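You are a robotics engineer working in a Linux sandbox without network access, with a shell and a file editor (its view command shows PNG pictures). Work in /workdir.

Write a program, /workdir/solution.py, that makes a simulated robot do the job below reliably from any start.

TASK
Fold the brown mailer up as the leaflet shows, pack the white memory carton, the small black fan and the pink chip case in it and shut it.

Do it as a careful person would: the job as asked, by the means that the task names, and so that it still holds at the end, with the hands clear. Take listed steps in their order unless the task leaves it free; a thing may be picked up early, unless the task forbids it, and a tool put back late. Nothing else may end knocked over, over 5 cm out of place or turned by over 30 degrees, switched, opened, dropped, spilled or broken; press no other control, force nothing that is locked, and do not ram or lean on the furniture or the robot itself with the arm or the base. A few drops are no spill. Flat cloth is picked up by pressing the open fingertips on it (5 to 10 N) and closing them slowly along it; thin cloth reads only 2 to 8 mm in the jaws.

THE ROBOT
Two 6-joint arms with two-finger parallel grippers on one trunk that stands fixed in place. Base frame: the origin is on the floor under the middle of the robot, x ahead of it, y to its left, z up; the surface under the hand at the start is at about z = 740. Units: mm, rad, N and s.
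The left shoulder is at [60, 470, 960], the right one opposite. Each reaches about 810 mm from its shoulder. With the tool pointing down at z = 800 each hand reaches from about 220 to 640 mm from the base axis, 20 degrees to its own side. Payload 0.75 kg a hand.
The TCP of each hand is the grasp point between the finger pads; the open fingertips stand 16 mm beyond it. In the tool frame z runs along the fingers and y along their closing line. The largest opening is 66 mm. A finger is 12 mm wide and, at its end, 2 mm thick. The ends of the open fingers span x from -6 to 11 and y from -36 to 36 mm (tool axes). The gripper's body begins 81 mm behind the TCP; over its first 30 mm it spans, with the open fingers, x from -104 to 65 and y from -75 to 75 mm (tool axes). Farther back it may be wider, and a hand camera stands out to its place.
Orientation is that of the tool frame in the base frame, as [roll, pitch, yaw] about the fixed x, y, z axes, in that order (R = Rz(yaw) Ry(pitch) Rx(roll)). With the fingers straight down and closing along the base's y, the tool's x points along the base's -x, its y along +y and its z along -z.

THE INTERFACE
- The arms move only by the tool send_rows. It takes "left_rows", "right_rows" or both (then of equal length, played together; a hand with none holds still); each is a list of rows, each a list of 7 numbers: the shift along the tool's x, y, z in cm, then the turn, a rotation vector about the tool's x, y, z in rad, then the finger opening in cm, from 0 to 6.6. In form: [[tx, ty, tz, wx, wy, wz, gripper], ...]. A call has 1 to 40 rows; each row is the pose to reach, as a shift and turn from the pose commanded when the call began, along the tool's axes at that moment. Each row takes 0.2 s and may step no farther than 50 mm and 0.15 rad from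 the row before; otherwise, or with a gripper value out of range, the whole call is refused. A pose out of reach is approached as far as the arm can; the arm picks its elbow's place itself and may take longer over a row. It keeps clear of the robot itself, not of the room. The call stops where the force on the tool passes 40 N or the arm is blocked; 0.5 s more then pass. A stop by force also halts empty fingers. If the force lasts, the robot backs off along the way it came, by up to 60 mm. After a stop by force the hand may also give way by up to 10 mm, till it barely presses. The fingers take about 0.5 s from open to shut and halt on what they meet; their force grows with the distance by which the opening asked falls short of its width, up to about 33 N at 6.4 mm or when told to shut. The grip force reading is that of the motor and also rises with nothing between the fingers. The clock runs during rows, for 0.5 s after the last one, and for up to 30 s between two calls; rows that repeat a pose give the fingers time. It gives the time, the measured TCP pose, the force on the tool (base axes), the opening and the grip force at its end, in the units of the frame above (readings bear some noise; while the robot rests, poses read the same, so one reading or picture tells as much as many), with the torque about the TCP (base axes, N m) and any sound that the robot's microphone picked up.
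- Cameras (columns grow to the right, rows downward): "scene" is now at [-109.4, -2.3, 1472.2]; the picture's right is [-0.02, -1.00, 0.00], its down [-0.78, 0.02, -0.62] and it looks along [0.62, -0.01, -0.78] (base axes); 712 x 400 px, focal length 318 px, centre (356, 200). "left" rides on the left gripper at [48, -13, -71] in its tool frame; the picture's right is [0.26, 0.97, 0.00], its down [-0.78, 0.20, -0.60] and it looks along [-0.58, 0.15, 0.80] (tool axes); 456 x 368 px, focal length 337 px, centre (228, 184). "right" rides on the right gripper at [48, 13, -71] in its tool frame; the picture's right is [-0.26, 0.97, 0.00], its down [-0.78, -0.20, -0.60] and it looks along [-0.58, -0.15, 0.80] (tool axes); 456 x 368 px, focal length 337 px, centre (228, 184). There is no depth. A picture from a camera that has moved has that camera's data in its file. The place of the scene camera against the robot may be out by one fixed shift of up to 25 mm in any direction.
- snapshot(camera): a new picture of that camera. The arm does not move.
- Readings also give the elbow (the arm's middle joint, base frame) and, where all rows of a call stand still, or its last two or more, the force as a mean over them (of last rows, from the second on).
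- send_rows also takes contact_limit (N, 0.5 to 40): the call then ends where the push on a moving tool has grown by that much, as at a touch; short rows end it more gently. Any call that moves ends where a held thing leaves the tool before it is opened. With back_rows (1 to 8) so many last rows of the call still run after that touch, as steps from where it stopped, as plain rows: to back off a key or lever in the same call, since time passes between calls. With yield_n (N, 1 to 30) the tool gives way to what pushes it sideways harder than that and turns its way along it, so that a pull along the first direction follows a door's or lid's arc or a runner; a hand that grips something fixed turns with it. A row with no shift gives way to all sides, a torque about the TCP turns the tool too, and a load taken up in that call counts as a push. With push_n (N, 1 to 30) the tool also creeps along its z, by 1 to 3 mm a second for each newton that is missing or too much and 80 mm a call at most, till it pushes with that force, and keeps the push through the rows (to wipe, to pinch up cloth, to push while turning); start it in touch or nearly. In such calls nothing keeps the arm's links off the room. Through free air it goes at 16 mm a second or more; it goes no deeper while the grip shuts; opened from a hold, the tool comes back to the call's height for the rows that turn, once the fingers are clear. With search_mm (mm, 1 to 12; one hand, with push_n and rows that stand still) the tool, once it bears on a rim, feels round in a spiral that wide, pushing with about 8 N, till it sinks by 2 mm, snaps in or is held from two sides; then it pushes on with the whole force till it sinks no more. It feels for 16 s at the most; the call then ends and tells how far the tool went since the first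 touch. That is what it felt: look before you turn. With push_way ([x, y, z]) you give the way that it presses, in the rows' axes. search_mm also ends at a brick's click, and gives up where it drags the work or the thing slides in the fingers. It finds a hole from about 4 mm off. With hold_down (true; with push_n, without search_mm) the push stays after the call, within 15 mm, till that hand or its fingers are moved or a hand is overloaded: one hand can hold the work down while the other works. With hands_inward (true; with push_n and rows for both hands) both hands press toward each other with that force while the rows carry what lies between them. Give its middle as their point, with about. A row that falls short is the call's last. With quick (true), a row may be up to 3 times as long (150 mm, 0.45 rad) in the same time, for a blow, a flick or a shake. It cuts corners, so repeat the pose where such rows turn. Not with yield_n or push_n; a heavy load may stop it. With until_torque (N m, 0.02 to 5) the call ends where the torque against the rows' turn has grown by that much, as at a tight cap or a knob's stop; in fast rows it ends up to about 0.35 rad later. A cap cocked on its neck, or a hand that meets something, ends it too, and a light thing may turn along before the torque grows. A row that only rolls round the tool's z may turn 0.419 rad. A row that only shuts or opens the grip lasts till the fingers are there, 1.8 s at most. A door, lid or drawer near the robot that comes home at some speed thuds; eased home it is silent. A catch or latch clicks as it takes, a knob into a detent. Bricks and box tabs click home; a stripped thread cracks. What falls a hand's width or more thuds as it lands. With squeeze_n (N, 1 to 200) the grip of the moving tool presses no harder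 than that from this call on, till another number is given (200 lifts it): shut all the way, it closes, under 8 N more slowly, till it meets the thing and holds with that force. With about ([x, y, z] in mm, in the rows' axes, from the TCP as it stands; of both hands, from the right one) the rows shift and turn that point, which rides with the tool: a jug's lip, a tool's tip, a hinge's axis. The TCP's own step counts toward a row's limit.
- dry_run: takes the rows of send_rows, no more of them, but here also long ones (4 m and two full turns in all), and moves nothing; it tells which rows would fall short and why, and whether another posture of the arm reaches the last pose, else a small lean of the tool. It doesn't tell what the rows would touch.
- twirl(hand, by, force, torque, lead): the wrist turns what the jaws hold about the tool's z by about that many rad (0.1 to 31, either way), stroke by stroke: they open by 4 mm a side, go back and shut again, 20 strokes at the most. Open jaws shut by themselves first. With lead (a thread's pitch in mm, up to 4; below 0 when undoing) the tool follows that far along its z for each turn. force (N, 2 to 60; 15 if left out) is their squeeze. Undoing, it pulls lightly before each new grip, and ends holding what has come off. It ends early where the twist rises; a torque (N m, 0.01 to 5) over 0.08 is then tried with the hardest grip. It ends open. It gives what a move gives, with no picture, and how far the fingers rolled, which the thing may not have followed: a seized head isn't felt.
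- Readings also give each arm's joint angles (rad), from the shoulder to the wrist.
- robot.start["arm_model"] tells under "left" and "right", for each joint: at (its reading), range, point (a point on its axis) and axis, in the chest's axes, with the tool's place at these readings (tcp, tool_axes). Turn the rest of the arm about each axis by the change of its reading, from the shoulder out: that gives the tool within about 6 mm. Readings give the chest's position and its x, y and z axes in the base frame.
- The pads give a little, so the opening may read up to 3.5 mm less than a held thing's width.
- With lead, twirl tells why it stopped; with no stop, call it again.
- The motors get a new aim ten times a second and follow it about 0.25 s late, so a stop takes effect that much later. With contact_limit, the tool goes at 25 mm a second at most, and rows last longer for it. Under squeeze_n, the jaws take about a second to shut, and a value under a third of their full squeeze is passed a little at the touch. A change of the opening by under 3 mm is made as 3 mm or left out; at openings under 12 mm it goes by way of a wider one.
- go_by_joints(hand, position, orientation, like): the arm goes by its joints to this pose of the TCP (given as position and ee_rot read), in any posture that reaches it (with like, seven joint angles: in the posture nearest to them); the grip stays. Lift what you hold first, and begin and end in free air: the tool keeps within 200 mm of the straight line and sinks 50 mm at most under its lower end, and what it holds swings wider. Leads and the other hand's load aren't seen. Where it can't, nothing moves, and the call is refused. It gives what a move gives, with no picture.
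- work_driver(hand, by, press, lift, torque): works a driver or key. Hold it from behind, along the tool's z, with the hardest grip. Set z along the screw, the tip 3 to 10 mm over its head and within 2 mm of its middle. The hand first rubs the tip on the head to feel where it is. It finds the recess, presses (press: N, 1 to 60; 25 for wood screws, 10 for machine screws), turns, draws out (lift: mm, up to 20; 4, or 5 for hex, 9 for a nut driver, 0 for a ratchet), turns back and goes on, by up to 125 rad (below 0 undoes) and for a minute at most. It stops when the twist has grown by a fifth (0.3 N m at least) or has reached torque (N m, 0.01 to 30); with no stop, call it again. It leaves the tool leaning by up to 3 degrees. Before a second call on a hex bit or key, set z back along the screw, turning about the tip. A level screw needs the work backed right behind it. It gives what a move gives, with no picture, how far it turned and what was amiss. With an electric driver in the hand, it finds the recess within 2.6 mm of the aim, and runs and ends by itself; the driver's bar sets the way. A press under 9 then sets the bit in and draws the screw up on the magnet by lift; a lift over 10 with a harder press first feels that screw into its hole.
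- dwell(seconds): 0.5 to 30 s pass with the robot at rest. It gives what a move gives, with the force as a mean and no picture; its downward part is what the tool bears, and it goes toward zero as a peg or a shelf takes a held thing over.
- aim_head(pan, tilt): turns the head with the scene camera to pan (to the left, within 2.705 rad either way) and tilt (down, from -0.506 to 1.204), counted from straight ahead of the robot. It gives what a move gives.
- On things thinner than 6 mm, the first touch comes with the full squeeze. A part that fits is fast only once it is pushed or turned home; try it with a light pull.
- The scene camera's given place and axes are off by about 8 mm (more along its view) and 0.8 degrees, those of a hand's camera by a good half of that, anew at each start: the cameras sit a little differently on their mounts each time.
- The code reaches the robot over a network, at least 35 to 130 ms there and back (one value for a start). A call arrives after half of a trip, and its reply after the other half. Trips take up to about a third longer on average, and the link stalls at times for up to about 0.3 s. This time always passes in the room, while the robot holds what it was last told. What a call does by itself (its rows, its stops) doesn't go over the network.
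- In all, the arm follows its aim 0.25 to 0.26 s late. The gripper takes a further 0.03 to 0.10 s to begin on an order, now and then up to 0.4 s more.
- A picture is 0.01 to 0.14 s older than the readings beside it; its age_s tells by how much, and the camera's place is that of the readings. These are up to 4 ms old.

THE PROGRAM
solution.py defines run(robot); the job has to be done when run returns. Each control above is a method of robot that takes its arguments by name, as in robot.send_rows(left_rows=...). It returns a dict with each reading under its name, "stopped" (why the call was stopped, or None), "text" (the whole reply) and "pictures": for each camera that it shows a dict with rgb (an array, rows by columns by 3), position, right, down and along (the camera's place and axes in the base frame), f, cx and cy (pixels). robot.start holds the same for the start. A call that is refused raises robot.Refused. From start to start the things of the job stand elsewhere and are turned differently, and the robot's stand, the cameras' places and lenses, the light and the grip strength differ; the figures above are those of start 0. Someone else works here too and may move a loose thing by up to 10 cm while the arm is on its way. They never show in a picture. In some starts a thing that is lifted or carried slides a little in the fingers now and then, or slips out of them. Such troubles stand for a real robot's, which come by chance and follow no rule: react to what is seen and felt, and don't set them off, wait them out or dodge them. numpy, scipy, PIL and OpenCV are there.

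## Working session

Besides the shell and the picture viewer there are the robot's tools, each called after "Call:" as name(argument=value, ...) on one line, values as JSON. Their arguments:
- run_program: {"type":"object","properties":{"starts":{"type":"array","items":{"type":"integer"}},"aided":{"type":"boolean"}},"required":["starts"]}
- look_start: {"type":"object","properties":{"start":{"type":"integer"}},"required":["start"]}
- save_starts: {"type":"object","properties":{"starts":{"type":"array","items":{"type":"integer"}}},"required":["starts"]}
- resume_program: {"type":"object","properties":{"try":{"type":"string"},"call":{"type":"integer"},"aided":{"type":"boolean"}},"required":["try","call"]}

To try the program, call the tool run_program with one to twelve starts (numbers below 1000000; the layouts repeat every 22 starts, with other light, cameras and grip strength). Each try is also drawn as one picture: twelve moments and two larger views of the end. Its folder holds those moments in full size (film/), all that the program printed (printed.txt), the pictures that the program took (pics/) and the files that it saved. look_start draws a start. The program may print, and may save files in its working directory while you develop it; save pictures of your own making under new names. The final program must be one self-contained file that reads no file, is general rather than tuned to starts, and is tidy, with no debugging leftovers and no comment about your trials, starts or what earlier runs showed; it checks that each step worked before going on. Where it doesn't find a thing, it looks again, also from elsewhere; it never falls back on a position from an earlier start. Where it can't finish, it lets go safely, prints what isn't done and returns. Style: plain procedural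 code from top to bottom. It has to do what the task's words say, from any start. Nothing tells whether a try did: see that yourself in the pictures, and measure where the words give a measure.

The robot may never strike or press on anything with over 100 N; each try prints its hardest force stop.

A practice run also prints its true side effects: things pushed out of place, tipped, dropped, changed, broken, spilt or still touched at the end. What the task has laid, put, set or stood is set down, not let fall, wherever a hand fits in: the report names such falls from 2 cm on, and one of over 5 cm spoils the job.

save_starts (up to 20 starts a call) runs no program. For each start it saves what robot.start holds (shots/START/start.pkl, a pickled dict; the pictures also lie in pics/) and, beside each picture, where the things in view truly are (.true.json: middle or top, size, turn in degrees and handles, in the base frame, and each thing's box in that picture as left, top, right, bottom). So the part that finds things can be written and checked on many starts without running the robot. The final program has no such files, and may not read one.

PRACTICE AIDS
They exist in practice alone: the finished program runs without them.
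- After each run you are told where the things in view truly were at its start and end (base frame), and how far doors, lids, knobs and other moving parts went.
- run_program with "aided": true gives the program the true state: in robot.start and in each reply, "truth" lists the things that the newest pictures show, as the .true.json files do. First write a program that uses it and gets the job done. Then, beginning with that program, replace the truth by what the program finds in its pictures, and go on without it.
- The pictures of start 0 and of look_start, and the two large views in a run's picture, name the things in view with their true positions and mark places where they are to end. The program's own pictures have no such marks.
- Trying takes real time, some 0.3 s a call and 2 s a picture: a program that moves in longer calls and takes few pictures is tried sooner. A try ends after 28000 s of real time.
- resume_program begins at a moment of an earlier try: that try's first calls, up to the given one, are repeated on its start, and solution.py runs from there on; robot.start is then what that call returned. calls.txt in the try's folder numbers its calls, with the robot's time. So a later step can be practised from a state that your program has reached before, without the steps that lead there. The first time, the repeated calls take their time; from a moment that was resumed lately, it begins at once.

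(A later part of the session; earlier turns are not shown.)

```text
truly, parts that move: brown mailer right outer wall turns from 90 (shut) to 0 (open) degrees: -0 at the start, -1.5 to 90.5 on the way, 89.6 at the end; brown mailer right back ear turns from 90 (shut) to 0 (open) degrees: -0 at the start, -74.4 to 160.9 on the way, 91 at the end; brown mailer right wall top turns from 90 (shut) to 0 (open) degrees: 0 at the start, -0.2 to 98.7 on the way, 81.6 at the end; brown mailer right inner wall turns from 90 (shut) to 0 (open) degrees: 0 at the start, -0.1 to 109.8 on the way, 97.6 at the end; brown mailer right front ear turns from 90 (shut) to 0 (open) degrees: 0 at the start, 0 to 157.5 on the way, 89.6 at the end; brown mailer back wall turns from 90 (shut) to 0 (open) degrees: 0.2 at the start, 0 to 161.2 on the way, 91 at the end; brown mailer front wall turns from 90 (shut) to 0 (open) degrees: 0 at the start, 0 to 95.4 on the way, 89.4 at the end; brown mailer right lid wing turns from 90 (shut) to 0 (open) degrees: -0 at the start, -14.6 to 147.8 on the way, 89.1 at the end
The mailer is folded, packed and shut.

start 79: the program ran to its end; ended at 1104 s after 506 calls; force stops 0; side effects: none; picture: runs/088_start79/film.png
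truly, at the start (base frame, mm): brown mailer middle [282.0, 190.0, 741.0], turned -112.0 degrees; white memory carton middle [499.0, -176.0, 756.0], turned -161.0 degrees; brown mailer inside top [286.0, 189.0, 743.0], turned -112.0 degrees; small black fan middle [471.0, -95.0, 756.0], turned -157.0 degrees; pink chip case middle [526.0, -253.0, 756.0], turned -166.0 degrees; brown mailer back wall middle [366.0, 156.0, 741.0], turned to -0.0 degrees (shut 90.0, open 0.0); brown mailer lid middle [449.0, 123.0, 741.0], turned to -0.0 degrees (shut 90.0, open 0.0); brown mailer left back ear middle [411.0, 269.0, 741.0], turned to 0.0 degrees (shut 90.0, open 0.0); brown mailer left lid wing middle [491.0, 225.0, 741.0], turned to 0.0 degrees (shut 90.0, open 0.0); brown mailer left outer wall middle [331.0, 311.0, 741.0], turned to -0.0 degrees (shut 90.0, open 0.0); brown mailer tuck flap middle [528.0, 91.0, 741.0], turned to -0.0 degrees (shut 90.0, open 0.0); brown mailer right back ear middle [319.0, 44.0, 741.0], turned to 0.0 degrees (shut 90.0, open 0.0); brown mailer left wall top middle [345.0, 343.0, 741.0], turned to 0.0 degrees (shut 90.0, open 0.0); brown mailer right lid wing middle [408.0, 20.0, 741.0], turned to 0.0 degrees (shut 90.0, open 0.0); order board middle [499.0, -176.0, 744.0], turned -161.0 degrees; brown mailer left inner wall middle [357.0, 375.0, 741.0], turned to 0.0 degrees (shut 90.0, open 0.0)
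truly, at the end (base frame, mm): brown mailer left wall top middle [402.0, 195.0, 805.0], turned to 80.9 degrees (shut 90.0, open 0.0); brown mailer right wall top middle [407.0, 5.0, 805.0], turned to 81.7 degrees (shut 90.0, open 0.0); brown mailer left outer wall middle [402.0, 198.0, 773.0], turned to 89.6 degrees (shut 90.0, open 0.0); brown mailer left lid wing middle [402.0, 186.0, 781.0], turned to 92.7 degrees (shut 90.0, open 0.0); brown mailer right outer wall middle [407.0, 1.0, 773.0], turned to 89.6 degrees (shut 90.0, open 0.0); brown mailer right lid wing middle [406.0, 15.0, 781.0], turned to 95.2 degrees (shut 90.0, open 0.0); brown mailer left inner wall middle [402.0, 191.0, 775.0], turned to 98.4 degrees (shut 90.0, open 0.0); brown mailer right inner wall middle [406.0, 8.0, 774.0], turned to 97.6 degrees (shut 90.0, open 0.0); order board middle [499.0, -176.0, 744.0], turned -161.0 degrees; brown mailer lid middle [405.0, 100.0, 805.0], turned to 88.9 degrees (shut 90.0, open 0.0); brown mailer tuck flap middle [348.0, 98.0, 777.0], turned to 90.7 degrees (shut 90.0, open 0.0); brown mailer front wall middle [345.0, 98.0, 773.0], turned to 89.5 degrees (shut 90.0, open 0.0); brown mailer back wall middle [463.0, 101.0, 773.0], turned to 90.9 degrees (shut 90.0, open 0.0); blue t-shirt middle [651.0, 508.0, 784.0], its own corners (two of the hem, then the upper outer ends) [[558.0, 500.0, 743.0], [662.0, 526.0, 742.0], [571.0, 383.0, 752.0], [583.0, 567.0, 741.0]], the middle of its top edge [761.0, 477.0, 744.0], 12% lying open; red thumb nut middle [528.0, -492.0, 850.0], turned -90.0 degrees; spacer sleeve middle [528.0, -492.0, 825.0], turned -90.0 degrees
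truly, parts that move: brown mailer back wall turns from 90 (shut) to 0 (open) degrees: -0 at the start, -0 to 162.3 on the way, 90.9 at the end; brown mailer lid turns from 90 (shut) to 0 (open) degrees: -0 at the start, -58.2 to 88.9 on the way, 88.9 at the end; brown mailer left back ear turns from 90 (shut) to 0 (open) degrees: 0 at the start, -78.1 to 163 on the way, 89.5 at the end; brown mailer left lid wing turns from 90 (shut) to 0 (open) degrees: 0 at the start, -0.7 to 155.7 on the way, 92.7 at the end; brown mailer left outer wall turns from 90 (shut) to 0 (open) degrees: -0 at the start, -1.6 to 90.5 on the way, 89.6 at the end; brown mailer tuck flap turns from 90 (shut) to 0 (open) degrees: -0 at the start, -2.2 to 108.5 on the way, 90.7 at the end; brown mailer right back ear turns from 90 (shut) to 0 (open) degrees: 0 at the start, -78.1 to 155.6 on the way, 89.5 at the end; brown mailer left wall top turns from 90 (shut) to 0 (open) degrees: 0 at the start, -0.2 to 99.1 on the way, 80.9 at the end
The mailer is folded, packed and shut.

start 80: the program ran to its end; ended at 1021 s after 452 calls; force stops 0; side effects: none; picture: runs/088_start80/film.png
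truly, at the start (base frame, mm): brown mailer middle [400.0, 173.0, 741.0], turned -88.0 degrees; white memory carton middle [505.0, -231.0, 756.0], turned -85.0 degrees; brown mailer inside top [404.0, 173.0, 743.0], turned -88.0 degrees; small black fan middle [420.0, -239.0, 756.0], turned -81.0 degrees; pink chip case middle [587.0, -223.0, 756.0], turned -90.0 degrees; brown mailer front wall middle [310.0, 170.0, 741.0], turned to -0.0 degrees (shut 90.0, open 0.0); brown mailer back wall middle [491.0, 176.0, 741.0], turned to -0.0 degrees (shut 90.0, open 0.0); brown mailer right outer wall middle [405.0, 43.0, 741.0], turned to -0.0 degrees (shut 90.0, open 0.0); brown mailer left outer wall middle [396.0, 303.0, 741.0], turned to -0.0 degrees (shut 90.0, open 0.0); brown mailer right front ear middle [316.0, 49.0, 741.0], turned to -0.0 degrees (shut 90.0, open 0.0); brown mailer left front ear middle [307.0, 291.0, 741.0], turned to -0.0 degrees (shut 90.0, open 0.0); brown mailer right back ear middle [494.0, 55.0, 741.0], turned to 0.0 degrees (shut 90.0, open 0.0); brown mailer left back ear middle [485.0, 298.0, 741.0], turned to 0.0 degrees (shut 90.0, open 0.0); brown mailer right wall top middle [406.0, 8.0, 741.0], turned to 0.0 degrees (shut 90.0, open 0.0); brown mailer left wall top middle [394.0, 338.0, 741.0], turned to 0.0 degrees (shut 90.0, open 0.0); brown mailer right inner wall middle [408.0, -26.0, 741.0], turned to 0.0 degrees (shut 90.0, open 0.0)
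truly, at the end (base frame, mm): brown mailer left wall top middle [400.0, 198.0, 805.0], turned to 81.7 degrees (shut 90.0, open 0.0); brown mailer right wall top middle [399.0, 7.0, 805.0], turned to 83.1 degrees (shut 90.0, open 0.0); brown mailer left outer wall middle [400.0, 201.0, 773.0], turned to 89.6 degrees (shut 90.0, open 0.0); brown mailer left lid wing middle [401.0, 189.0, 779.0], turned to 92.5 degrees (shut 90.0, open 0.0); brown mailer left inner wall middle [400.0, 194.0, 774.0], turned to 97.6 degrees (shut 90.0, open 0.0); brown mailer right outer wall middle [399.0, 4.0, 773.0], turned to 89.6 degrees (shut 90.0, open 0.0); brown mailer right lid wing middle [400.0, 17.0, 779.0], turned to 93.5 degrees (shut 90.0, open 0.0); brown mailer right inner wall middle [399.0, 11.0, 774.0], turned to 96.2 degrees (shut 90.0, open 0.0); brown mailer lid middle [400.0, 103.0, 802.0], turned to 91.4 degrees (shut 90.0, open 0.0); order board middle [505.0, -231.0, 744.0], turned -85.0 degrees; brown mailer front wall middle [340.0, 103.0, 773.0], turned to 89.6 degrees (shut 90.0, open 0.0); brown mailer tuck flap middle [343.0, 103.0, 772.0], turned to 88.1 degrees (shut 90.0, open 0.0); brown mailer back wall middle [458.0, 102.0, 773.0], turned to 90.9 degrees (shut 90.0, open 0.0)
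truly, parts that move: brown mailer front wall turns from 90 (shut) to 0 (open) degrees: -0 at the start, -0 to 100.5 on the way, 89.6 at the end; brown mailer back wall turns from 90 (shut) to 0 (open) degrees: -0 at the start, -0 to 162.7 on the way, 90.9 at the end; brown mailer right outer wall turns from 90 (shut) to 0 (open) degrees: -0 at the start, -1.7 to 90.5 on the way, 89.6 at the end; brown mailer left outer wall turns from 90 (shut) to 0 (open) degrees: -0 at the start, -0 to 90.5 on the way, 89.6 at the end; brown mailer right front ear turns from 90 (shut) to 0 (open) degrees: -0 at the start, -0 to 160.4 on the way, 91 at the end; brown mailer left front ear turns from 90 (shut) to 0 (open) degrees: -0 at the start, -0.1 to 168.3 on the way, 89.5 at the end; brown mailer right back ear turns from 90 (shut) to 0 (open) degrees: 0 at the start, -45 to 155.4 on the way, 89.5 at the end; brown mailer left back ear turns from 90 (shut) to 0 (open) degrees: 0 at the start, -78.8 to 160.1 on the way, 89.5 at the end
The mailer is folded, packed and shut.

start 81: the program ran to its end; ended at 1056 s after 487 calls; force stops 0; side effects: none; picture: runs/088_start81/film.png
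truly, at the start (base frame, mm): brown mailer middle [298.0, 75.0, 741.0], turned -82.0 degrees; white memory carton middle [419.0, -257.0, 756.0], turned -76.0 degrees; brown mailer inside top [302.0, 76.0, 743.0], turned -82.0 degrees; small black fan middle [336.0, -278.0, 756.0], turned -72.0 degrees; pink chip case middle [498.0, -236.0, 756.0], turned -81.0 degrees; brown mailer back wall middle [387.0, 88.0, 741.0], turned to -0.0 degrees (shut 90.0, open 0.0); brown mailer right back ear middle [403.0, -32.0, 741.0], turned to 0.0 degrees (shut 90.0, open 0.0); brown mailer right outer wall middle [316.0, -53.0, 741.0], turned to -0.0 degrees (shut 90.0, open 0.0); brown mailer lid middle [475.0, 100.0, 741.0], turned to -0.0 degrees (shut 90.0, open 0.0); brown mailer left back ear middle [369.0, 208.0, 741.0], turned to 0.0 degrees (shut 90.0, open 0.0); brown mailer front wall middle [208.0, 63.0, 741.0], turned to 0.0 degrees (shut 90.0, open 0.0); brown mailer left outer wall middle [280.0, 204.0, 741.0], turned to -0.0 degrees (shut 90.0, open 0.0); brown mailer right wall top middle [321.0, -88.0, 741.0], turned to 0.0 degrees (shut 90.0, open 0.0); brown mailer right lid wing middle [491.0, -9.0, 741.0], turned to 0.0 degrees (shut 90.0, open 0.0); brown mailer right front ear middle [226.0, -57.0, 741.0], turned to -0.0 degrees (shut 90.0, open 0.0); brown mailer left lid wing middle [461.0, 210.0, 741.0], turned to 0.0 degrees (shut 90.0, open 0.0)
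truly, at the end (base frame, mm): brown mailer left wall top middle [407.0, 200.0, 805.0], turned to 80.8 degrees (shut 90.0, open 0.0); brown mailer right wall top middle [410.0, 10.0, 805.0], turned to 82.3 degrees (shut 90.0, open 0.0); brown mailer left outer wall middle [407.0, 203.0, 773.0], turned to 89.6 degrees (shut 90.0, open 0.0); brown mailer left lid wing middle [407.0, 191.0, 779.0], turned to 92.4 degrees (shut 90.0, open 0.0); brown mailer right outer wall middle [410.0, 6.0, 773.0], turned to 89.6 degrees (shut 90.0, open 0.0); brown mailer left inner wall middle [407.0, 196.0, 775.0], turned to 98.4 degrees (shut 90.0, open 0.0); brown mailer right lid wing middle [410.0, 20.0, 780.0], turned to 95.4 degrees (shut 90.0, open 0.0); brown mailer right inner wall middle [410.0, 13.0, 774.0], turned to 97.0 degrees (shut 90.0, open 0.0); order board middle [419.0, -257.0, 744.0], turned -76.0 degrees; brown mailer lid middle [409.0, 105.0, 803.0], turned to 90.8 degrees (shut 90.0, open 0.0); brown mailer tuck flap middle [352.0, 104.0, 773.0], turned to 88.8 degrees (shut 90.0, open 0.0); brown mailer front wall middle [349.0, 104.0, 773.0], turned to 89.4 degrees (shut 90.0, open 0.0); brown mailer back wall middle [467.0, 106.0, 773.0], turned to 90.9 degrees (shut 90.0, open 0.0); blue t-shirt middle [652.0, 408.0, 784.0], its own corners (two of the hem, then the upper outer ends) [[558.0, 400.0, 743.0], [662.0, 426.0, 742.0], [571.0, 283.0, 752.0], [584.0, 467.0, 741.0]], the middle of its top edge [761.0, 376.0, 744.0], 12% lying open; mailer leaflet middle [760.0, -45.0, 873.0], turned -101.0 degrees
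truly, parts that move: brown mailer back wall turns from 90 (shut) to 0 (open) degrees: -0 at the start, -0 to 162.1 on the way, 90.9 at the end; brown mailer right back ear turns from 90 (shut) to 0 (open) degrees: 0 at the start, -77.4 to 162 on the way, 91 at the end; brown mailer right outer wall turns from 90 (shut) to 0 (open) degrees: -0 at the start, -1.7 to 90.6 on the way, 89.6 at the end; brown mailer lid turns from 90 (shut) to 0 (open) degrees: -0 at the start, -55.7 to 90.8 on the way, 90.8 at the end; brown mailer left back ear turns from 90 (shut) to 0 (open) degrees: 0 at the start, -77.4 to 161.7 on the way, 89.6 at the end; brown mailer front wall turns from 90 (shut) to 0 (open) degrees: 0 at the start, 0 to 99.9 on the way, 89.4 at the end; brown mailer left outer wall turns from 90 (shut) to 0 (open) degrees: -0 at the start, -0.8 to 90.6 on the way, 89.6 at the end; brown mailer right wall top turns from 90 (shut) to 0 (open) degrees: 0 at the start, -0.2 to 98.5 on the way, 82.3 at the end
The mailer is folded, packed and shut.

start 82: the program ran to its end; ended at 1015 s after 461 calls; force stops 0; side effects: none; picture: runs/088_start82/film.png
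truly, at the start (base frame, mm): brown mailer middle [373.0, 243.0, 741.0], turned -71.0 degrees; white memory carton middle [499.0, -107.0, 756.0], turned 80.0 degrees; brown mailer inside top [377.0, 244.0, 743.0], turned -71.0 degrees; small black fan middle [583.0, -122.0, 756.0], turned 84.0 degrees; pink chip case middle [419.0, -92.0, 756.0], turned 75.0 degrees; brown mailer right front ear middle [327.0, 100.0, 741.0], turned to -0.0 degrees (shut 90.0, open 0.0); brown mailer back wall middle [459.0, 272.0, 741.0], turned to -0.0 degrees (shut 90.0, open 0.0); brown mailer right inner wall middle [437.0, 54.0, 741.0], turned to 0.0 degrees (shut 90.0, open 0.0); brown mailer front wall middle [288.0, 214.0, 741.0], turned to 0.0 degrees (shut 90.0, open 0.0); brown mailer right wall top middle [426.0, 87.0, 741.0], turned to 0.0 degrees (shut 90.0, open 0.0); brown mailer right outer wall middle [415.0, 120.0, 741.0], turned to -0.0 degrees (shut 90.0, open 0.0); brown mailer right back ear middle [496.0, 156.0, 741.0], turned to 0.0 degrees (shut 90.0, open 0.0); brown mailer left outer wall middle [332.0, 366.0, 741.0], turned to -0.0 degrees (shut 90.0, open 0.0); brown mailer left back ear middle [420.0, 386.0, 741.0], turned to 0.0 degrees (shut 90.0, open 0.0); order board middle [499.0, -107.0, 744.0], turned 80.0 degrees; brown mailer left front ear middle [250.0, 330.0, 741.0], turned to -0.0 degrees (shut 90.0, open 0.0)
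truly, at the end (base frame, mm): brown mailer left wall top middle [401.0, 194.0, 805.0], turned to 81.2 degrees (shut 90.0, open 0.0); brown mailer right wall top middle [400.0, 3.0, 805.0], turned to 82.7 degrees (shut 90.0, open 0.0); brown mailer left outer wall middle [401.0, 197.0, 773.0], turned to 89.6 degrees (shut 90.0, open 0.0); brown mailer right outer wall middle [400.0, 0.0, 773.0], turned to 89.6 degrees (shut 90.0, open 0.0); brown mailer left lid wing middle [401.0, 184.0, 780.0], turned to 93.8 degrees (shut 90.0, open 0.0); brown mailer right lid wing middle [400.0, 12.0, 780.0], turned to 92.3 degrees (shut 90.0, open 0.0); brown mailer left inner wall middle [401.0, 190.0, 775.0], turned to 98.1 degrees (shut 90.0, open 0.0); brown mailer right inner wall middle [400.0, 7.0, 774.0], turned to 96.6 degrees (shut 90.0, open 0.0); order board middle [498.0, -113.0, 744.0], turned 82.0 degrees; brown mailer lid middle [401.0, 98.0, 804.0], turned to 89.6 degrees (shut 90.0, open 0.0); brown mailer tuck flap middle [344.0, 99.0, 775.0], turned to 90.0 degrees (shut 90.0, open 0.0); brown mailer front wall middle [341.0, 99.0, 773.0], turned to 89.2 degrees (shut 90.0, open 0.0); brown mailer back wall middle [459.0, 98.0, 773.0], turned to 91.1 degrees (shut 90.0, open 0.0); red thumb nut middle [578.0, -442.0, 850.0], turned -90.0 degrees; spacer sleeve middle [578.0, -442.0, 825.0], turned -90.0 degrees
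truly, parts that move: brown mailer right front ear turns from 90 (shut) to 0 (open) degrees: -0 at the start, -0 to 157.8 on the way, 89.6 at the end; brown mailer back wall turns from 90 (shut) to 0 (open) degrees: -0 at the start, -0 to 162 on the way, 91.1 at the end; brown mailer right inner wall turns from 90 (shut) to 0 (open) degrees: 0 at the start, 0 to 110.5 on the way, 96.6 at the end; brown mailer front wall turns from 90 (shut) to 0 (open) degrees: 0 at the start, 0 to 100.3 on the way, 89.2 at the end; brown mailer right wall top turns from 90 (shut) to 0 (open) degrees: 0 at the start, -0.3 to 98.5 on the way, 82.7 at the end; brown mailer right outer wall turns from 90 (shut) to 0 (open) degrees: -0 at the start, -1.8 to 90.4 on the way, 89.6 at the end; brown mailer right back ear turns from 90 (shut) to 0 (open) degrees: 0 at the start, -77.1 to 146.7 on the way, 89.5 at the end; brown mailer left outer wall turns from 90 (shut) to 0 (open) degrees: -0 at the start, -0 to 90.5 on the way, 89.6 at the end
The mailer is folded, packed and shut.

start 83: the program ran to its end; ended at 1016 s after 471 calls; force stops 0; side effects: none; picture: runs/088_start83/film.png
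truly, at the start (base frame, mm): brown mailer middle [273.0, 163.0, 741.0], turned -65.0 degrees; white memory carton middle [410.0, -237.0, 756.0], turned -112.0 degrees; brown mailer inside top [276.0, 165.0, 743.0], turned -65.0 degrees; small black fan middle [331.0, -206.0, 756.0], turned -108.0 degrees; pink chip case middle [486.0, -268.0, 756.0], turned -117.0 degrees; brown mailer right outer wall middle [327.0, 45.0, 741.0], turned to -0.0 degrees (shut 90.0, open 0.0); brown mailer right back ear middle [404.0, 90.0, 741.0], turned to 0.0 degrees (shut 90.0, open 0.0); brown mailer back wall middle [355.0, 201.0, 741.0], turned to -0.0 degrees (shut 90.0, open 0.0); brown mailer right wall top middle [341.0, 13.0, 741.0], turned to 0.0 degrees (shut 90.0, open 0.0); brown mailer right front ear middle [242.0, 16.0, 741.0], turned to -0.0 degrees (shut 90.0, open 0.0); brown mailer right inner wall middle [356.0, -18.0, 741.0], turned to 0.0 degrees (shut 90.0, open 0.0); brown mailer front wall middle [191.0, 126.0, 741.0], turned to 0.0 degrees (shut 90.0, open 0.0); brown mailer right lid wing middle [482.0, 138.0, 741.0], turned to 0.0 degrees (shut 90.0, open 0.0); brown mailer lid middle [436.0, 238.0, 741.0], turned to -0.0 degrees (shut 90.0, open 0.0); brown mailer left back ear middle [303.0, 310.0, 741.0], turned to 0.0 degrees (shut 90.0, open 0.0); brown mailer left outer wall middle [218.0, 281.0, 741.0], turned to -0.0 degrees (shut 90.0, open 0.0)
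truly, at the end (base frame, mm): brown mailer left wall top middle [400.0, 198.0, 805.0], turned to 82.1 degrees (shut 90.0, open 0.0); brown mailer right wall top middle [401.0, 8.0, 805.0], turned to 83.6 degrees (shut 90.0, open 0.0); brown mailer left outer wall middle [400.0, 202.0, 773.0], turned to 89.6 degrees (shut 90.0, open 0.0); brown mailer left lid wing middle [401.0, 190.0, 779.0], turned to 91.6 degrees (shut 90.0, open 0.0); brown mailer left inner wall middle [400.0, 195.0, 774.0], turned to 97.2 degrees (shut 90.0, open 0.0); brown mailer right outer wall middle [401.0, 5.0, 773.0], turned to 89.6 degrees (shut 90.0, open 0.0); brown mailer right lid wing middle [402.0, 18.0, 779.0], turned to 93.3 degrees (shut 90.0, open 0.0); brown mailer right inner wall middle [401.0, 12.0, 774.0], turned to 95.7 degrees (shut 90.0, open 0.0); order board middle [410.0, -237.0, 744.0], turned -112.0 degrees; brown mailer lid middle [401.0, 103.0, 802.0], turned to 91.5 degrees (shut 90.0, open 0.0); brown mailer front wall middle [341.0, 103.0, 773.0], turned to 89.5 degrees (shut 90.0, open 0.0); brown mailer tuck flap middle [344.0, 103.0, 772.0], turned to 88.1 degrees (shut 90.0, open 0.0); brown mailer back wall middle [459.0, 104.0, 773.0], turned to 90.8 degrees (shut 90.0, open 0.0); blue t-shirt middle [652.0, 458.0, 784.0], its own corners (two of the hem, then the upper outer ends) [[558.0, 450.0, 743.0], [662.0, 476.0, 742.0], [571.0, 333.0, 752.0], [584.0, 517.0, 741.0]], the middle of its top edge [761.0, 426.0, 744.0], 12% lying open
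truly, parts that move: brown mailer right outer wall turns from 90 (shut) to 0 (open) degrees: -0 at the start, -1.7 to 90.6 on the way, 89.6 at the end; brown mailer right back ear turns from 90 (shut) to 0 (open) degrees: 0 at the start, -78 to 155 on the way, 90 at the end; brown mailer back wall turns from 90 (shut) to 0 (open) degrees: -0 at the start, -0 to 162.2 on the way, 90.8 at the end; brown mailer right wall top turns from 90 (shut) to 0 (open) degrees: 0 at the start, -0.1 to 98.8 on the way, 83.6 at the end; brown mailer right front ear turns from 90 (shut) to 0 (open) degrees: -0 at the start, -0 to 165.4 on the way, 90 at the end; brown mailer right inner wall turns from 90 (shut) to 0 (open) degrees: 0 at the start, 0 to 110.6 on the way, 95.7 at the end; brown mailer front wall turns from 90 (shut) to 0 (open) degrees: 0 at the start, 0 to 99.8 on the way, 89.5 at the end; brown mailer right lid wing turns from 90 (shut) to 0 (open) degrees: 0 at the start, -16.1 to 156.9 on the way, 93.3 at the end
The mailer is folded, packed and shut.

start 84: the program ran to its end; ended at 1100 s after 499 calls; force stops 0; side effects: none; picture: runs/088_start84/film.png
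truly, at the start (base frame, mm): brown mailer middle [409.0, 205.0, 741.0], turned -88.0 degrees; white memory carton middle [503.0, -183.0, 756.0], turned -127.0 degrees; brown mailer inside top [413.0, 205.0, 743.0], turned -88.0 degrees; small black fan middle [435.0, -131.0, 756.0], turned -123.0 degrees; pink chip case middle [568.0, -233.0, 756.0], turned -132.0 degrees; brown mailer front wall middle [319.0, 202.0, 741.0], turned to 0.0 degrees (shut 90.0, open 0.0); brown mailer right inner wall middle [415.0, 5.0, 741.0], turned to 0.0 degrees (shut 90.0, open 0.0); brown mailer right front ear middle [324.0, 81.0, 741.0], turned to -0.0 degrees (shut 90.0, open 0.0); order board middle [503.0, -183.0, 744.0], turned -127.0 degrees; brown mailer right outer wall middle [413.0, 75.0, 741.0], turned to -0.0 degrees (shut 90.0, open 0.0); brown mailer right wall top middle [414.0, 40.0, 741.0], turned to 0.0 degrees (shut 90.0, open 0.0); brown mailer left front ear middle [317.0, 323.0, 741.0], turned to -0.0 degrees (shut 90.0, open 0.0); brown mailer back wall middle [500.0, 207.0, 741.0], turned to -0.0 degrees (shut 90.0, open 0.0); brown mailer right back ear middle [502.0, 86.0, 741.0], turned to 0.0 degrees (shut 90.0, open 0.0); brown mailer left outer wall middle [406.0, 334.0, 741.0], turned to -0.0 degrees (shut 90.0, open 0.0); brown mailer left wall top middle [405.0, 369.0, 741.0], turned to 0.0 degrees (shut 90.0, open 0.0)
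truly, at the end (base frame, mm): brown mailer right wall top middle [415.0, 4.0, 805.0], turned to 82.9 degrees (shut 90.0, open 0.0); brown mailer left wall top middle [414.0, 195.0, 805.0], turned to 81.2 degrees (shut 90.0, open 0.0); brown mailer right outer wall middle [415.0, 1.0, 773.0], turned to 89.6 degrees (shut 90.0, open 0.0); brown mailer left outer wall middle [413.0, 198.0, 773.0], turned to 89.6 degrees (shut 90.0, open 0.0); brown mailer right lid wing middle [415.0, 14.0, 780.0], turned to 93.1 degrees (shut 90.0, open 0.0); brown mailer left lid wing middle [414.0, 186.0, 780.0], turned to 90.6 degrees (shut 90.0, open 0.0); brown mailer right inner wall middle [415.0, 8.0, 774.0], turned to 96.4 degrees (shut 90.0, open 0.0); brown mailer left inner wall middle [414.0, 191.0, 775.0], turned to 98.0 degrees (shut 90.0, open 0.0); order board middle [501.0, -187.0, 744.0], turned -125.0 degrees; brown mailer lid middle [415.0, 99.0, 803.0], turned to 90.2 degrees (shut 90.0, open 0.0); brown mailer tuck flap middle [358.0, 99.0, 774.0], turned to 89.4 degrees (shut 90.0, open 0.0); brown mailer front wall middle [355.0, 99.0, 773.0], turned to 89.2 degrees (shut 90.0, open 0.0); brown mailer back wall middle [473.0, 100.0, 773.0], turned to 91.1 degrees (shut 90.0, open 0.0); blue t-shirt middle [702.0, 508.0, 784.0], its own corners (two of the hem, then the upper outer ends) [[608.0, 500.0, 743.0], [712.0, 526.0, 742.0], [621.0, 383.0, 752.0], [634.0, 567.0, 741.0]], the middle of its top edge [811.0, 476.0, 744.0], 12% lying open; red thumb nut middle [578.0, -492.0, 850.0], turned -90.0 degrees; spacer sleeve middle [578.0, -492.0, 825.0], turned -90.0 degrees
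truly, parts that move: brown mailer front wall turns from 90 (shut) to 0 (open) degrees: 0 at the start, 0 to 99.8 on the way, 89.2 at the end; brown mailer right inner wall turns from 90 (shut) to 0 (open) degrees: 0 at the start, 0 to 110.5 on the way, 96.4 at the end; brown mailer right front ear turns from 90 (shut) to 0 (open) degrees: -0 at the start, -0 to 165.3 on the way, 89.8 at the end; brown mailer right outer wall turns from 90 (shut) to 0 (open) degrees: -0 at the start, -1.7 to 90.5 on the way, 89.6 at the end; brown mailer right wall top turns from 90 (shut) to 0 (open) degrees: 0 at the start, -0.2 to 98.9 on the way, 82.9 at the end; brown mailer left front ear turns from 90 (shut) to 0 (open) degrees: -0 at the start, -1.1 to 162.8 on the way, 89.6 at the end; brown mailer back wall turns from 90 (shut) to 0 (open) degrees: -0 at the start, -0 to 162.1 on the way, 91.1 at the end; brown mailer right back ear turns from 90 (shut) to 0 (open) degrees: 0 at the start, -77.6 to 155.7 on the way, 90 at the end
The mailer is folded, packed and shut.

start 85: the program ran to its end; ended at 1063 s after 459 calls; force stops 0; side effects: none; picture: runs/088_start85/film.png
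truly, at the start (base frame, mm): brown mailer middle [248.0, 62.0, 741.0], turned -102.0 degrees; white memory carton middle [438.0, -331.0, 756.0], turned -119.0 degrees; brown mailer inside top [251.0, 61.0, 743.0], turned -102.0 degrees; small black fan middle [364.0, -290.0, 756.0], turned -115.0 degrees; pink chip case middle [510.0, -371.0, 756.0], turned -124.0 degrees; brown mailer back wall middle [336.0, 43.0, 741.0], turned to -0.0 degrees (shut 90.0, open 0.0); brown mailer right back ear middle [310.0, -75.0, 741.0], turned to 0.0 degrees (shut 90.0, open 0.0); brown mailer right outer wall middle [221.0, -66.0, 741.0], turned to -0.0 degrees (shut 90.0, open 0.0); brown mailer right wall top middle [214.0, -100.0, 741.0], turned to 0.0 degrees (shut 90.0, open 0.0); brown mailer lid middle [423.0, 25.0, 741.0], turned to -0.0 degrees (shut 90.0, open 0.0); brown mailer right lid wing middle [401.0, -83.0, 741.0], turned to 0.0 degrees (shut 90.0, open 0.0); brown mailer right inner wall middle [207.0, -133.0, 741.0], turned to 0.0 degrees (shut 90.0, open 0.0); order board middle [438.0, -331.0, 744.0], turned -119.0 degrees; brown mailer left back ear middle [360.0, 162.0, 741.0], turned to 0.0 degrees (shut 90.0, open 0.0); brown mailer left outer wall middle [274.0, 189.0, 741.0], turned to -0.0 degrees (shut 90.0, open 0.0); brown mailer left lid wing middle [446.0, 133.0, 741.0], turned to 0.0 degrees (shut 90.0, open 0.0)
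truly, at the end (base frame, mm): brown mailer left wall top middle [405.0, 200.0, 805.0], turned to 81.3 degrees (shut 90.0, open 0.0); brown mailer right wall top middle [406.0, 10.0, 805.0], turned to 83.2 degrees (shut 90.0, open 0.0); brown mailer left outer wall middle [405.0, 203.0, 773.0], turned to 89.6 degrees (shut 90.0, open 0.0); brown mailer left lid wing middle [406.0, 190.0, 779.0], turned to 93.7 degrees (shut 90.0, open 0.0); brown mailer left inner wall middle [405.0, 196.0, 775.0], turned to 98.0 degrees (shut 90.0, open 0.0); brown mailer right outer wall middle [406.0, 6.0, 773.0], turned to 89.6 degrees (shut 90.0, open 0.0); brown mailer right lid wing middle [407.0, 19.0, 779.0], turned to 92.1 degrees (shut 90.0, open 0.0); brown mailer right inner wall middle [406.0, 14.0, 774.0], turned to 96.1 degrees (shut 90.0, open 0.0); brown mailer lid middle [407.0, 105.0, 802.0], turned to 91.5 degrees (shut 90.0, open 0.0); brown mailer front wall middle [346.0, 105.0, 773.0], turned to 89.6 degrees (shut 90.0, open 0.0); brown mailer tuck flap middle [350.0, 105.0, 772.0], turned to 88.1 degrees (shut 90.0, open 0.0); order board middle [438.0, -331.0, 744.0], turned -119.0 degrees; brown mailer back wall middle [464.0, 105.0, 773.0], turned to 90.7 degrees (shut 90.0, open 0.0); blue t-shirt middle [652.0, 358.0, 784.0], its own corners (two of the hem, then the upper outer ends) [[558.0, 350.0, 743.0], [662.0, 376.0, 742.0], [571.0, 233.0, 752.0], [584.0, 417.0, 741.0]], the middle of its top edge [761.0, 326.0, 744.0], 12% lying open
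truly, parts that move: brown mailer back wall turns from 90 (shut) to 0 (open) degrees: -0 at the start, -0 to 162.5 on the way, 90.7 at the end; brown mailer right back ear turns from 90 (shut) to 0 (open) degrees: 0 at the start, -44.5 to 155.5 on the way, 91 at the end; brown mailer right outer wall turns from 90 (shut) to 0 (open) degrees: -0 at the start, -1.7 to 90.5 on the way, 89.6 at the end; brown mailer right wall top turns from 90 (shut) to 0 (open) degrees: 0 at the start, -0.1 to 98.8 on the way, 83.2 at the end; brown mailer lid turns from 90 (shut) to 0 (open) degrees: -0 at the start, -59.6 to 92.7 on the way, 91.5 at the end; brown mailer right lid wing turns from 90 (shut) to 0 (open) degrees: 0 at the start, -14.2 to 154.8 on the way, 92.1 at the end; brown mailer right inner wall turns from 90 (shut) to 0 (open) degrees: 0 at the start, 0 to 110 on the way, 96.1 at the end; brown mailer left back ear turns from 90 (shut) to 0 (open) degrees: 0 at the start, -78.6 to 160.1 on the way, 89.5 at the end
The mailer is folded, packed and shut.

start 86: the program ran to its end; ended at 1012 s after 467 calls; force stops 0; side effects: none; picture: runs/088_start86/film.png
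truly, at the start (base frame, mm): brown mailer middle [342.0, 222.0, 741.0], turned -106.0 degrees; white memory carton middle [512.0, -158.0, 756.0], turned 175.0 degrees; brown mailer inside top [346.0, 221.0, 743.0], turned -106.0 degrees; small black fan middle [519.0, -74.0, 756.0], turned 179.0 degrees; pink chip case middle [505.0, -240.0, 756.0], turned 170.0 degrees; brown mailer back wall middle [429.0, 198.0, 741.0], turned to -0.0 degrees (shut 90.0, open 0.0); brown mailer left back ear middle [461.0, 315.0, 741.0], turned to 0.0 degrees (shut 90.0, open 0.0); brown mailer lid middle [515.0, 174.0, 741.0], turned to -0.0 degrees (shut 90.0, open 0.0); brown mailer left lid wing middle [545.0, 280.0, 741.0], turned to 0.0 degrees (shut 90.0, open 0.0); brown mailer left outer wall middle [377.0, 348.0, 741.0], turned to -0.0 degrees (shut 90.0, open 0.0); brown mailer right back ear middle [395.0, 82.0, 741.0], turned to 0.0 degrees (shut 90.0, open 0.0); brown mailer left wall top middle [386.0, 381.0, 741.0], turned to 0.0 degrees (shut 90.0, open 0.0); brown mailer right lid wing middle [486.0, 68.0, 741.0], turned to 0.0 degrees (shut 90.0, open 0.0); brown mailer right inner wall middle [288.0, 31.0, 741.0], turned to 0.0 degrees (shut 90.0, open 0.0); brown mailer tuck flap middle [597.0, 151.0, 741.0], turned to -0.0 degrees (shut 90.0, open 0.0); brown mailer right outer wall middle [307.0, 97.0, 741.0], turned to -0.0 degrees (shut 90.0, open 0.0)
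truly, at the end (base frame, mm): brown mailer left wall top middle [391.0, 195.0, 805.0], turned to 80.7 degrees (shut 90.0, open 0.0); brown mailer right wall top middle [392.0, 5.0, 805.0], turned to 81.0 degrees (shut 90.0, open 0.0); brown mailer left outer wall middle [391.0, 198.0, 773.0], turned to 89.6 degrees (shut 90.0, open 0.0); brown mailer left lid wing middle [392.0, 186.0, 779.0], turned to 91.4 degrees (shut 90.0, open 0.0); brown mailer left inner wall middle [391.0, 191.0, 775.0], turned to 98.6 degrees (shut 90.0, open 0.0); brown mailer right outer wall middle [392.0, 1.0, 773.0], turned to 89.6 degrees (shut 90.0, open 0.0); brown mailer right inner wall middle [392.0, 8.0, 775.0], turned to 98.3 degrees (shut 90.0, open 0.0); brown mailer right lid wing middle [393.0, 14.0, 779.0], turned to 93.6 degrees (shut 90.0, open 0.0); order board middle [512.0, -160.0, 744.0], turned 175.0 degrees; brown mailer lid middle [392.0, 100.0, 802.0], turned to 91.5 degrees (shut 90.0, open 0.0); brown mailer front wall middle [332.0, 100.0, 773.0], turned to 89.4 degrees (shut 90.0, open 0.0); brown mailer tuck flap middle [336.0, 100.0, 772.0], turned to 88.1 degrees (shut 90.0, open 0.0); brown mailer back wall middle [450.0, 100.0, 773.0], turned to 90.8 degrees (shut 90.0, open 0.0); red thumb nut middle [578.0, -492.0, 850.0], turned -90.0 degrees
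truly, parts that move: brown mailer back wall turns from 90 (shut) to 0 (open) degrees: -0 at the start, -0 to 162.1 on the way, 90.8 at the end; brown mailer left back ear turns from 90 (shut) to 0 (open) degrees: 0 at the start, -77.6 to 161.2 on the way, 89.5 at the end; brown mailer lid turns from 90 (shut) to 0 (open) degrees: -0 at the start, -58.4 to 92.4 on the way, 91.5 at the end; brown mailer left lid wing turns from 90 (shut) to 0 (open) degrees: 0 at the start, -1.4 to 153.5 on the way, 91.4 at the end; brown mailer left outer wall turns from 90 (shut) to 0 (open) degrees: -0 at the start, -1.8 to 90.5 on the way, 89.6 at the end; brown mailer right back ear turns from 90 (shut) to 0 (open) degrees: 0 at the start, -43.7 to 156.6 on the way, 91 at the end; brown mailer left wall top turns from 90 (shut) to 0 (open) degrees: 0 at the start, -0.2 to 99.1 on the way, 80.7 at the end; brown mailer right lid wing turns from 90 (shut) to 0 (open) degrees: 0 at the start, -13.9 to 157.3 on the way, 93.6 at the end
The mailer is folded, packed and shut.

start 87: the program ran to its end; ended at 994 s after 479 calls; force stops 0; side effects: none; picture: runs/088_start87/film.png
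truly, at the start (base frame, mm): brown mailer middle [339.0, 232.0, 741.0], turned -84.0 degrees; white memory carton middle [374.0, -202.0, 756.0], turned -170.0 degrees; brown mailer inside top [343.0, 233.0, 743.0], turned -84.0 degrees; small black fan middle [359.0, -118.0, 756.0], turned -166.0 degrees; pink chip case middle [389.0, -283.0, 756.0], turned -175.0 degrees; order board middle [374.0, -202.0, 744.0], turned -170.0 degrees; brown mailer right outer wall middle [353.0, 103.0, 741.0], turned to -0.0 degrees (shut 90.0, open 0.0); brown mailer right wall top middle [357.0, 68.0, 741.0], turned to 0.0 degrees (shut 90.0, open 0.0); brown mailer right front ear middle [264.0, 102.0, 741.0], turned to -0.0 degrees (shut 90.0, open 0.0); brown mailer right inner wall middle [361.0, 34.0, 741.0], turned to 0.0 degrees (shut 90.0, open 0.0); brown mailer right back ear middle [441.0, 121.0, 741.0], turned to 0.0 degrees (shut 90.0, open 0.0); brown mailer front wall middle [250.0, 222.0, 741.0], turned to 0.0 degrees (shut 90.0, open 0.0); brown mailer back wall middle [429.0, 242.0, 741.0], turned to -0.0 degrees (shut 90.0, open 0.0); brown mailer right lid wing middle [530.0, 142.0, 741.0], turned to 0.0 degrees (shut 90.0, open 0.0); brown mailer lid middle [518.0, 252.0, 741.0], turned to -0.0 degrees (shut 90.0, open 0.0); brown mailer left front ear middle [237.0, 343.0, 741.0], turned to -0.0 degrees (shut 90.0, open 0.0)
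truly, at the end (base frame, mm): brown mailer left wall top middle [402.0, 203.0, 805.0], turned to 82.4 degrees (shut 90.0, open 0.0); brown mailer right wall top middle [406.0, 12.0, 805.0], turned to 82.4 degrees (shut 90.0, open 0.0); order board middle [374.0, -207.0, 744.0], turned -170.0 degrees; brown mailer left outer wall middle [402.0, 206.0, 773.0], turned to 89.6 degrees (shut 90.0, open 0.0); brown mailer left lid wing middle [403.0, 193.0, 780.0], turned to 94.2 degrees (shut 90.0, open 0.0); brown mailer left inner wall middle [403.0, 199.0, 774.0], turned to 96.8 degrees (shut 90.0, open 0.0); brown mailer right outer wall middle [406.0, 9.0, 773.0], turned to 89.6 degrees (shut 90.0, open 0.0); brown mailer right lid wing middle [406.0, 21.0, 780.0], turned to 92.3 degrees (shut 90.0, open 0.0); brown mailer right inner wall middle [406.0, 16.0, 774.0], turned to 96.9 degrees (shut 90.0, open 0.0); brown mailer lid middle [405.0, 108.0, 803.0], turned to 90.4 degrees (shut 90.0, open 0.0); brown mailer tuck flap middle [348.0, 107.0, 774.0], turned to 89.2 degrees (shut 90.0, open 0.0); brown mailer front wall middle [345.0, 107.0, 773.0], turned to 89.6 degrees (shut 90.0, open 0.0); brown mailer back wall middle [463.0, 109.0, 773.0], turned to 90.8 degrees (shut 90.0, open 0.0); blue t-shirt middle [702.0, 508.0, 784.0], its own corners (two of the hem, then the upper outer ends) [[608.0, 500.0, 743.0], [712.0, 526.0, 742.0], [621.0, 383.0, 752.0], [634.0, 567.0, 741.0]], the middle of its top edge [811.0, 476.0, 744.0], 12% lying open; red thumb nut middle [578.0, -492.0, 850.0], turned -90.0 degrees
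truly, parts that move: brown mailer right outer wall turns from 90 (shut) to 0 (open) degrees: -0 at the start, -1.8 to 90.5 on the way, 89.6 at the end; brown mailer right wall top turns from 90 (shut) to 0 (open) degrees: 0 at the start, -0.3 to 98.7 on the way, 82.4 at the end; brown mailer right front ear turns from 90 (shut) to 0 (open) degrees: -0 at the start, -0 to 158.1 on the way, 89.6 at the end; brown mailer right inner wall turns from 90 (shut) to 0 (open) degrees: 0 at the start, 0 to 110.2 on the way, 96.9 at the end; brown mailer right back ear turns from 90 (shut) to 0 (open) degrees: 0 at the start, -44.8 to 155.8 on the way, 89.5 at the end; brown mailer front wall turns from 90 (shut) to 0 (open) degrees: 0 at the start, 0 to 99.3 on the way, 89.6 at the end; brown mailer back wall turns from 90 (shut) to 0 (open) degrees: -0 at the start, -0 to 162.5 on the way, 90.8 at the end; brown mailer right lid wing turns from 90 (shut) to 0 (open) degrees: 0 at the start, -15.4 to 155.2 on the way, 92.3 at the end
The mailer is folded, packed and shut.
```

```bash
cd /workdir; head -c 600 runs/088_start79/calls.txt; echo; ls runs/088_start79 runs/088_start79/film; for r in runs/088_*; do echo $r $(grep -ci 'left the tool\|thud\|stopped' $r/calls.txt) $(ls $r/pics/*.png | wc -l) $(cat $r/printed.txt | head -3); done; grep -i -h 'left the tool\|thud\|stopped' runs/088_*/calls.txt | cut -c1-200 | head -20
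```

```text
1 1.4 s aim_head
2 5.7 s send_rows
3 6.5 s go_by_joints
4 11.2 s send_rows
5 12.1 s go_by_joints
6 12.3 s snapshot
7 17.5 s send_rows
8 17.6 s snapshot
9 24.8 s send_rows
10 24.9 s snapshot
11 27.8 s send_rows
12 28.0 s snapshot
13 35.9 s send_rows
14 36.1 s snapshot
15 43.3 s send_rows
16 43.4 s snapshot
17 48.0 s send_rows
18 48.1 s snapshot
19 54.8 s send_rows
20 58.5 s send_rows
21 58.7 s snapshot
22 62.8 s send_rows
23 62.9 s snapshot
24 65.7 s send_rows
25 65.8 s snapshot
26 74.6 s send_rows
27 77.7 s send_rows
28 77.8 s snapshot
29 81.8 s send_rows
30 81.9 s snapshot
31 84.7 s send_rows
runs/088_start79:
calls.txt
film
film.png
pics
printed.txt
solution.py

runs/088_start79/film:
00_0s.png
01_91s.png
02_155s.png
03_272s.png
04_435s.png
05_535s.png
06_656s.png
07_756s.png
08_879s.png
09_968s.png
10_1027s.png
11_1104s.png
runs/088_start76 0 97 The mailer is folded, packed and shut.
runs/088_start77 0 96 The mailer is folded, packed and shut.
runs/088_start78 0 98 The mailer is folded, packed and shut.
runs/088_start79 0 106 The mailer is folded, packed and shut.
runs/088_start80 0 93 The mailer is folded, packed and shut.
runs/088_start81 0 99 The mailer is folded, packed and shut.
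runs/088_start82 0 96 The mailer is folded, packed and shut.
runs/088_start83 0 96 The mailer is folded, packed and shut.
runs/088_start84 0 99 The mailer is folded, packed and shut.
runs/088_start85 0 94 The mailer is folded, packed and shut.
runs/088_start86 0 96 The mailer is folded, packed and shut.
runs/088_start87 0 96 The mailer is folded, packed and shut.
```

```bash
cd /workdir; cat > tmp/m88.py <<'E'
import glob,cv2,numpy as np,sys
rows=[]
for r in sorted(glob.glob('runs/%s_*'%sys.argv[1])):
    P=sorted(glob.glob(r+'/pics/*_scene.png')); H=sorted(glob.glob(r+'/pics/*_right.png'))
    def crop(p): return cv2.resize(cv2.imread(p)[120:260,245:385],(210,210),interpolation=cv2.INTER_CUBIC)
    im=np.hstack([crop(P[-4]),crop(P[-1])]); cv2.putText(im,r[-2:],(4,18),0,.6,(0,255,255),2); rows.append(im)
cv2.imwrite('tmp/a.png',np.vstack([np.hstack(rows[i:i+3]) for i in range(0,12,3)]))
E
python3 tmp/m88.py 088
```

```text
(no output)
```

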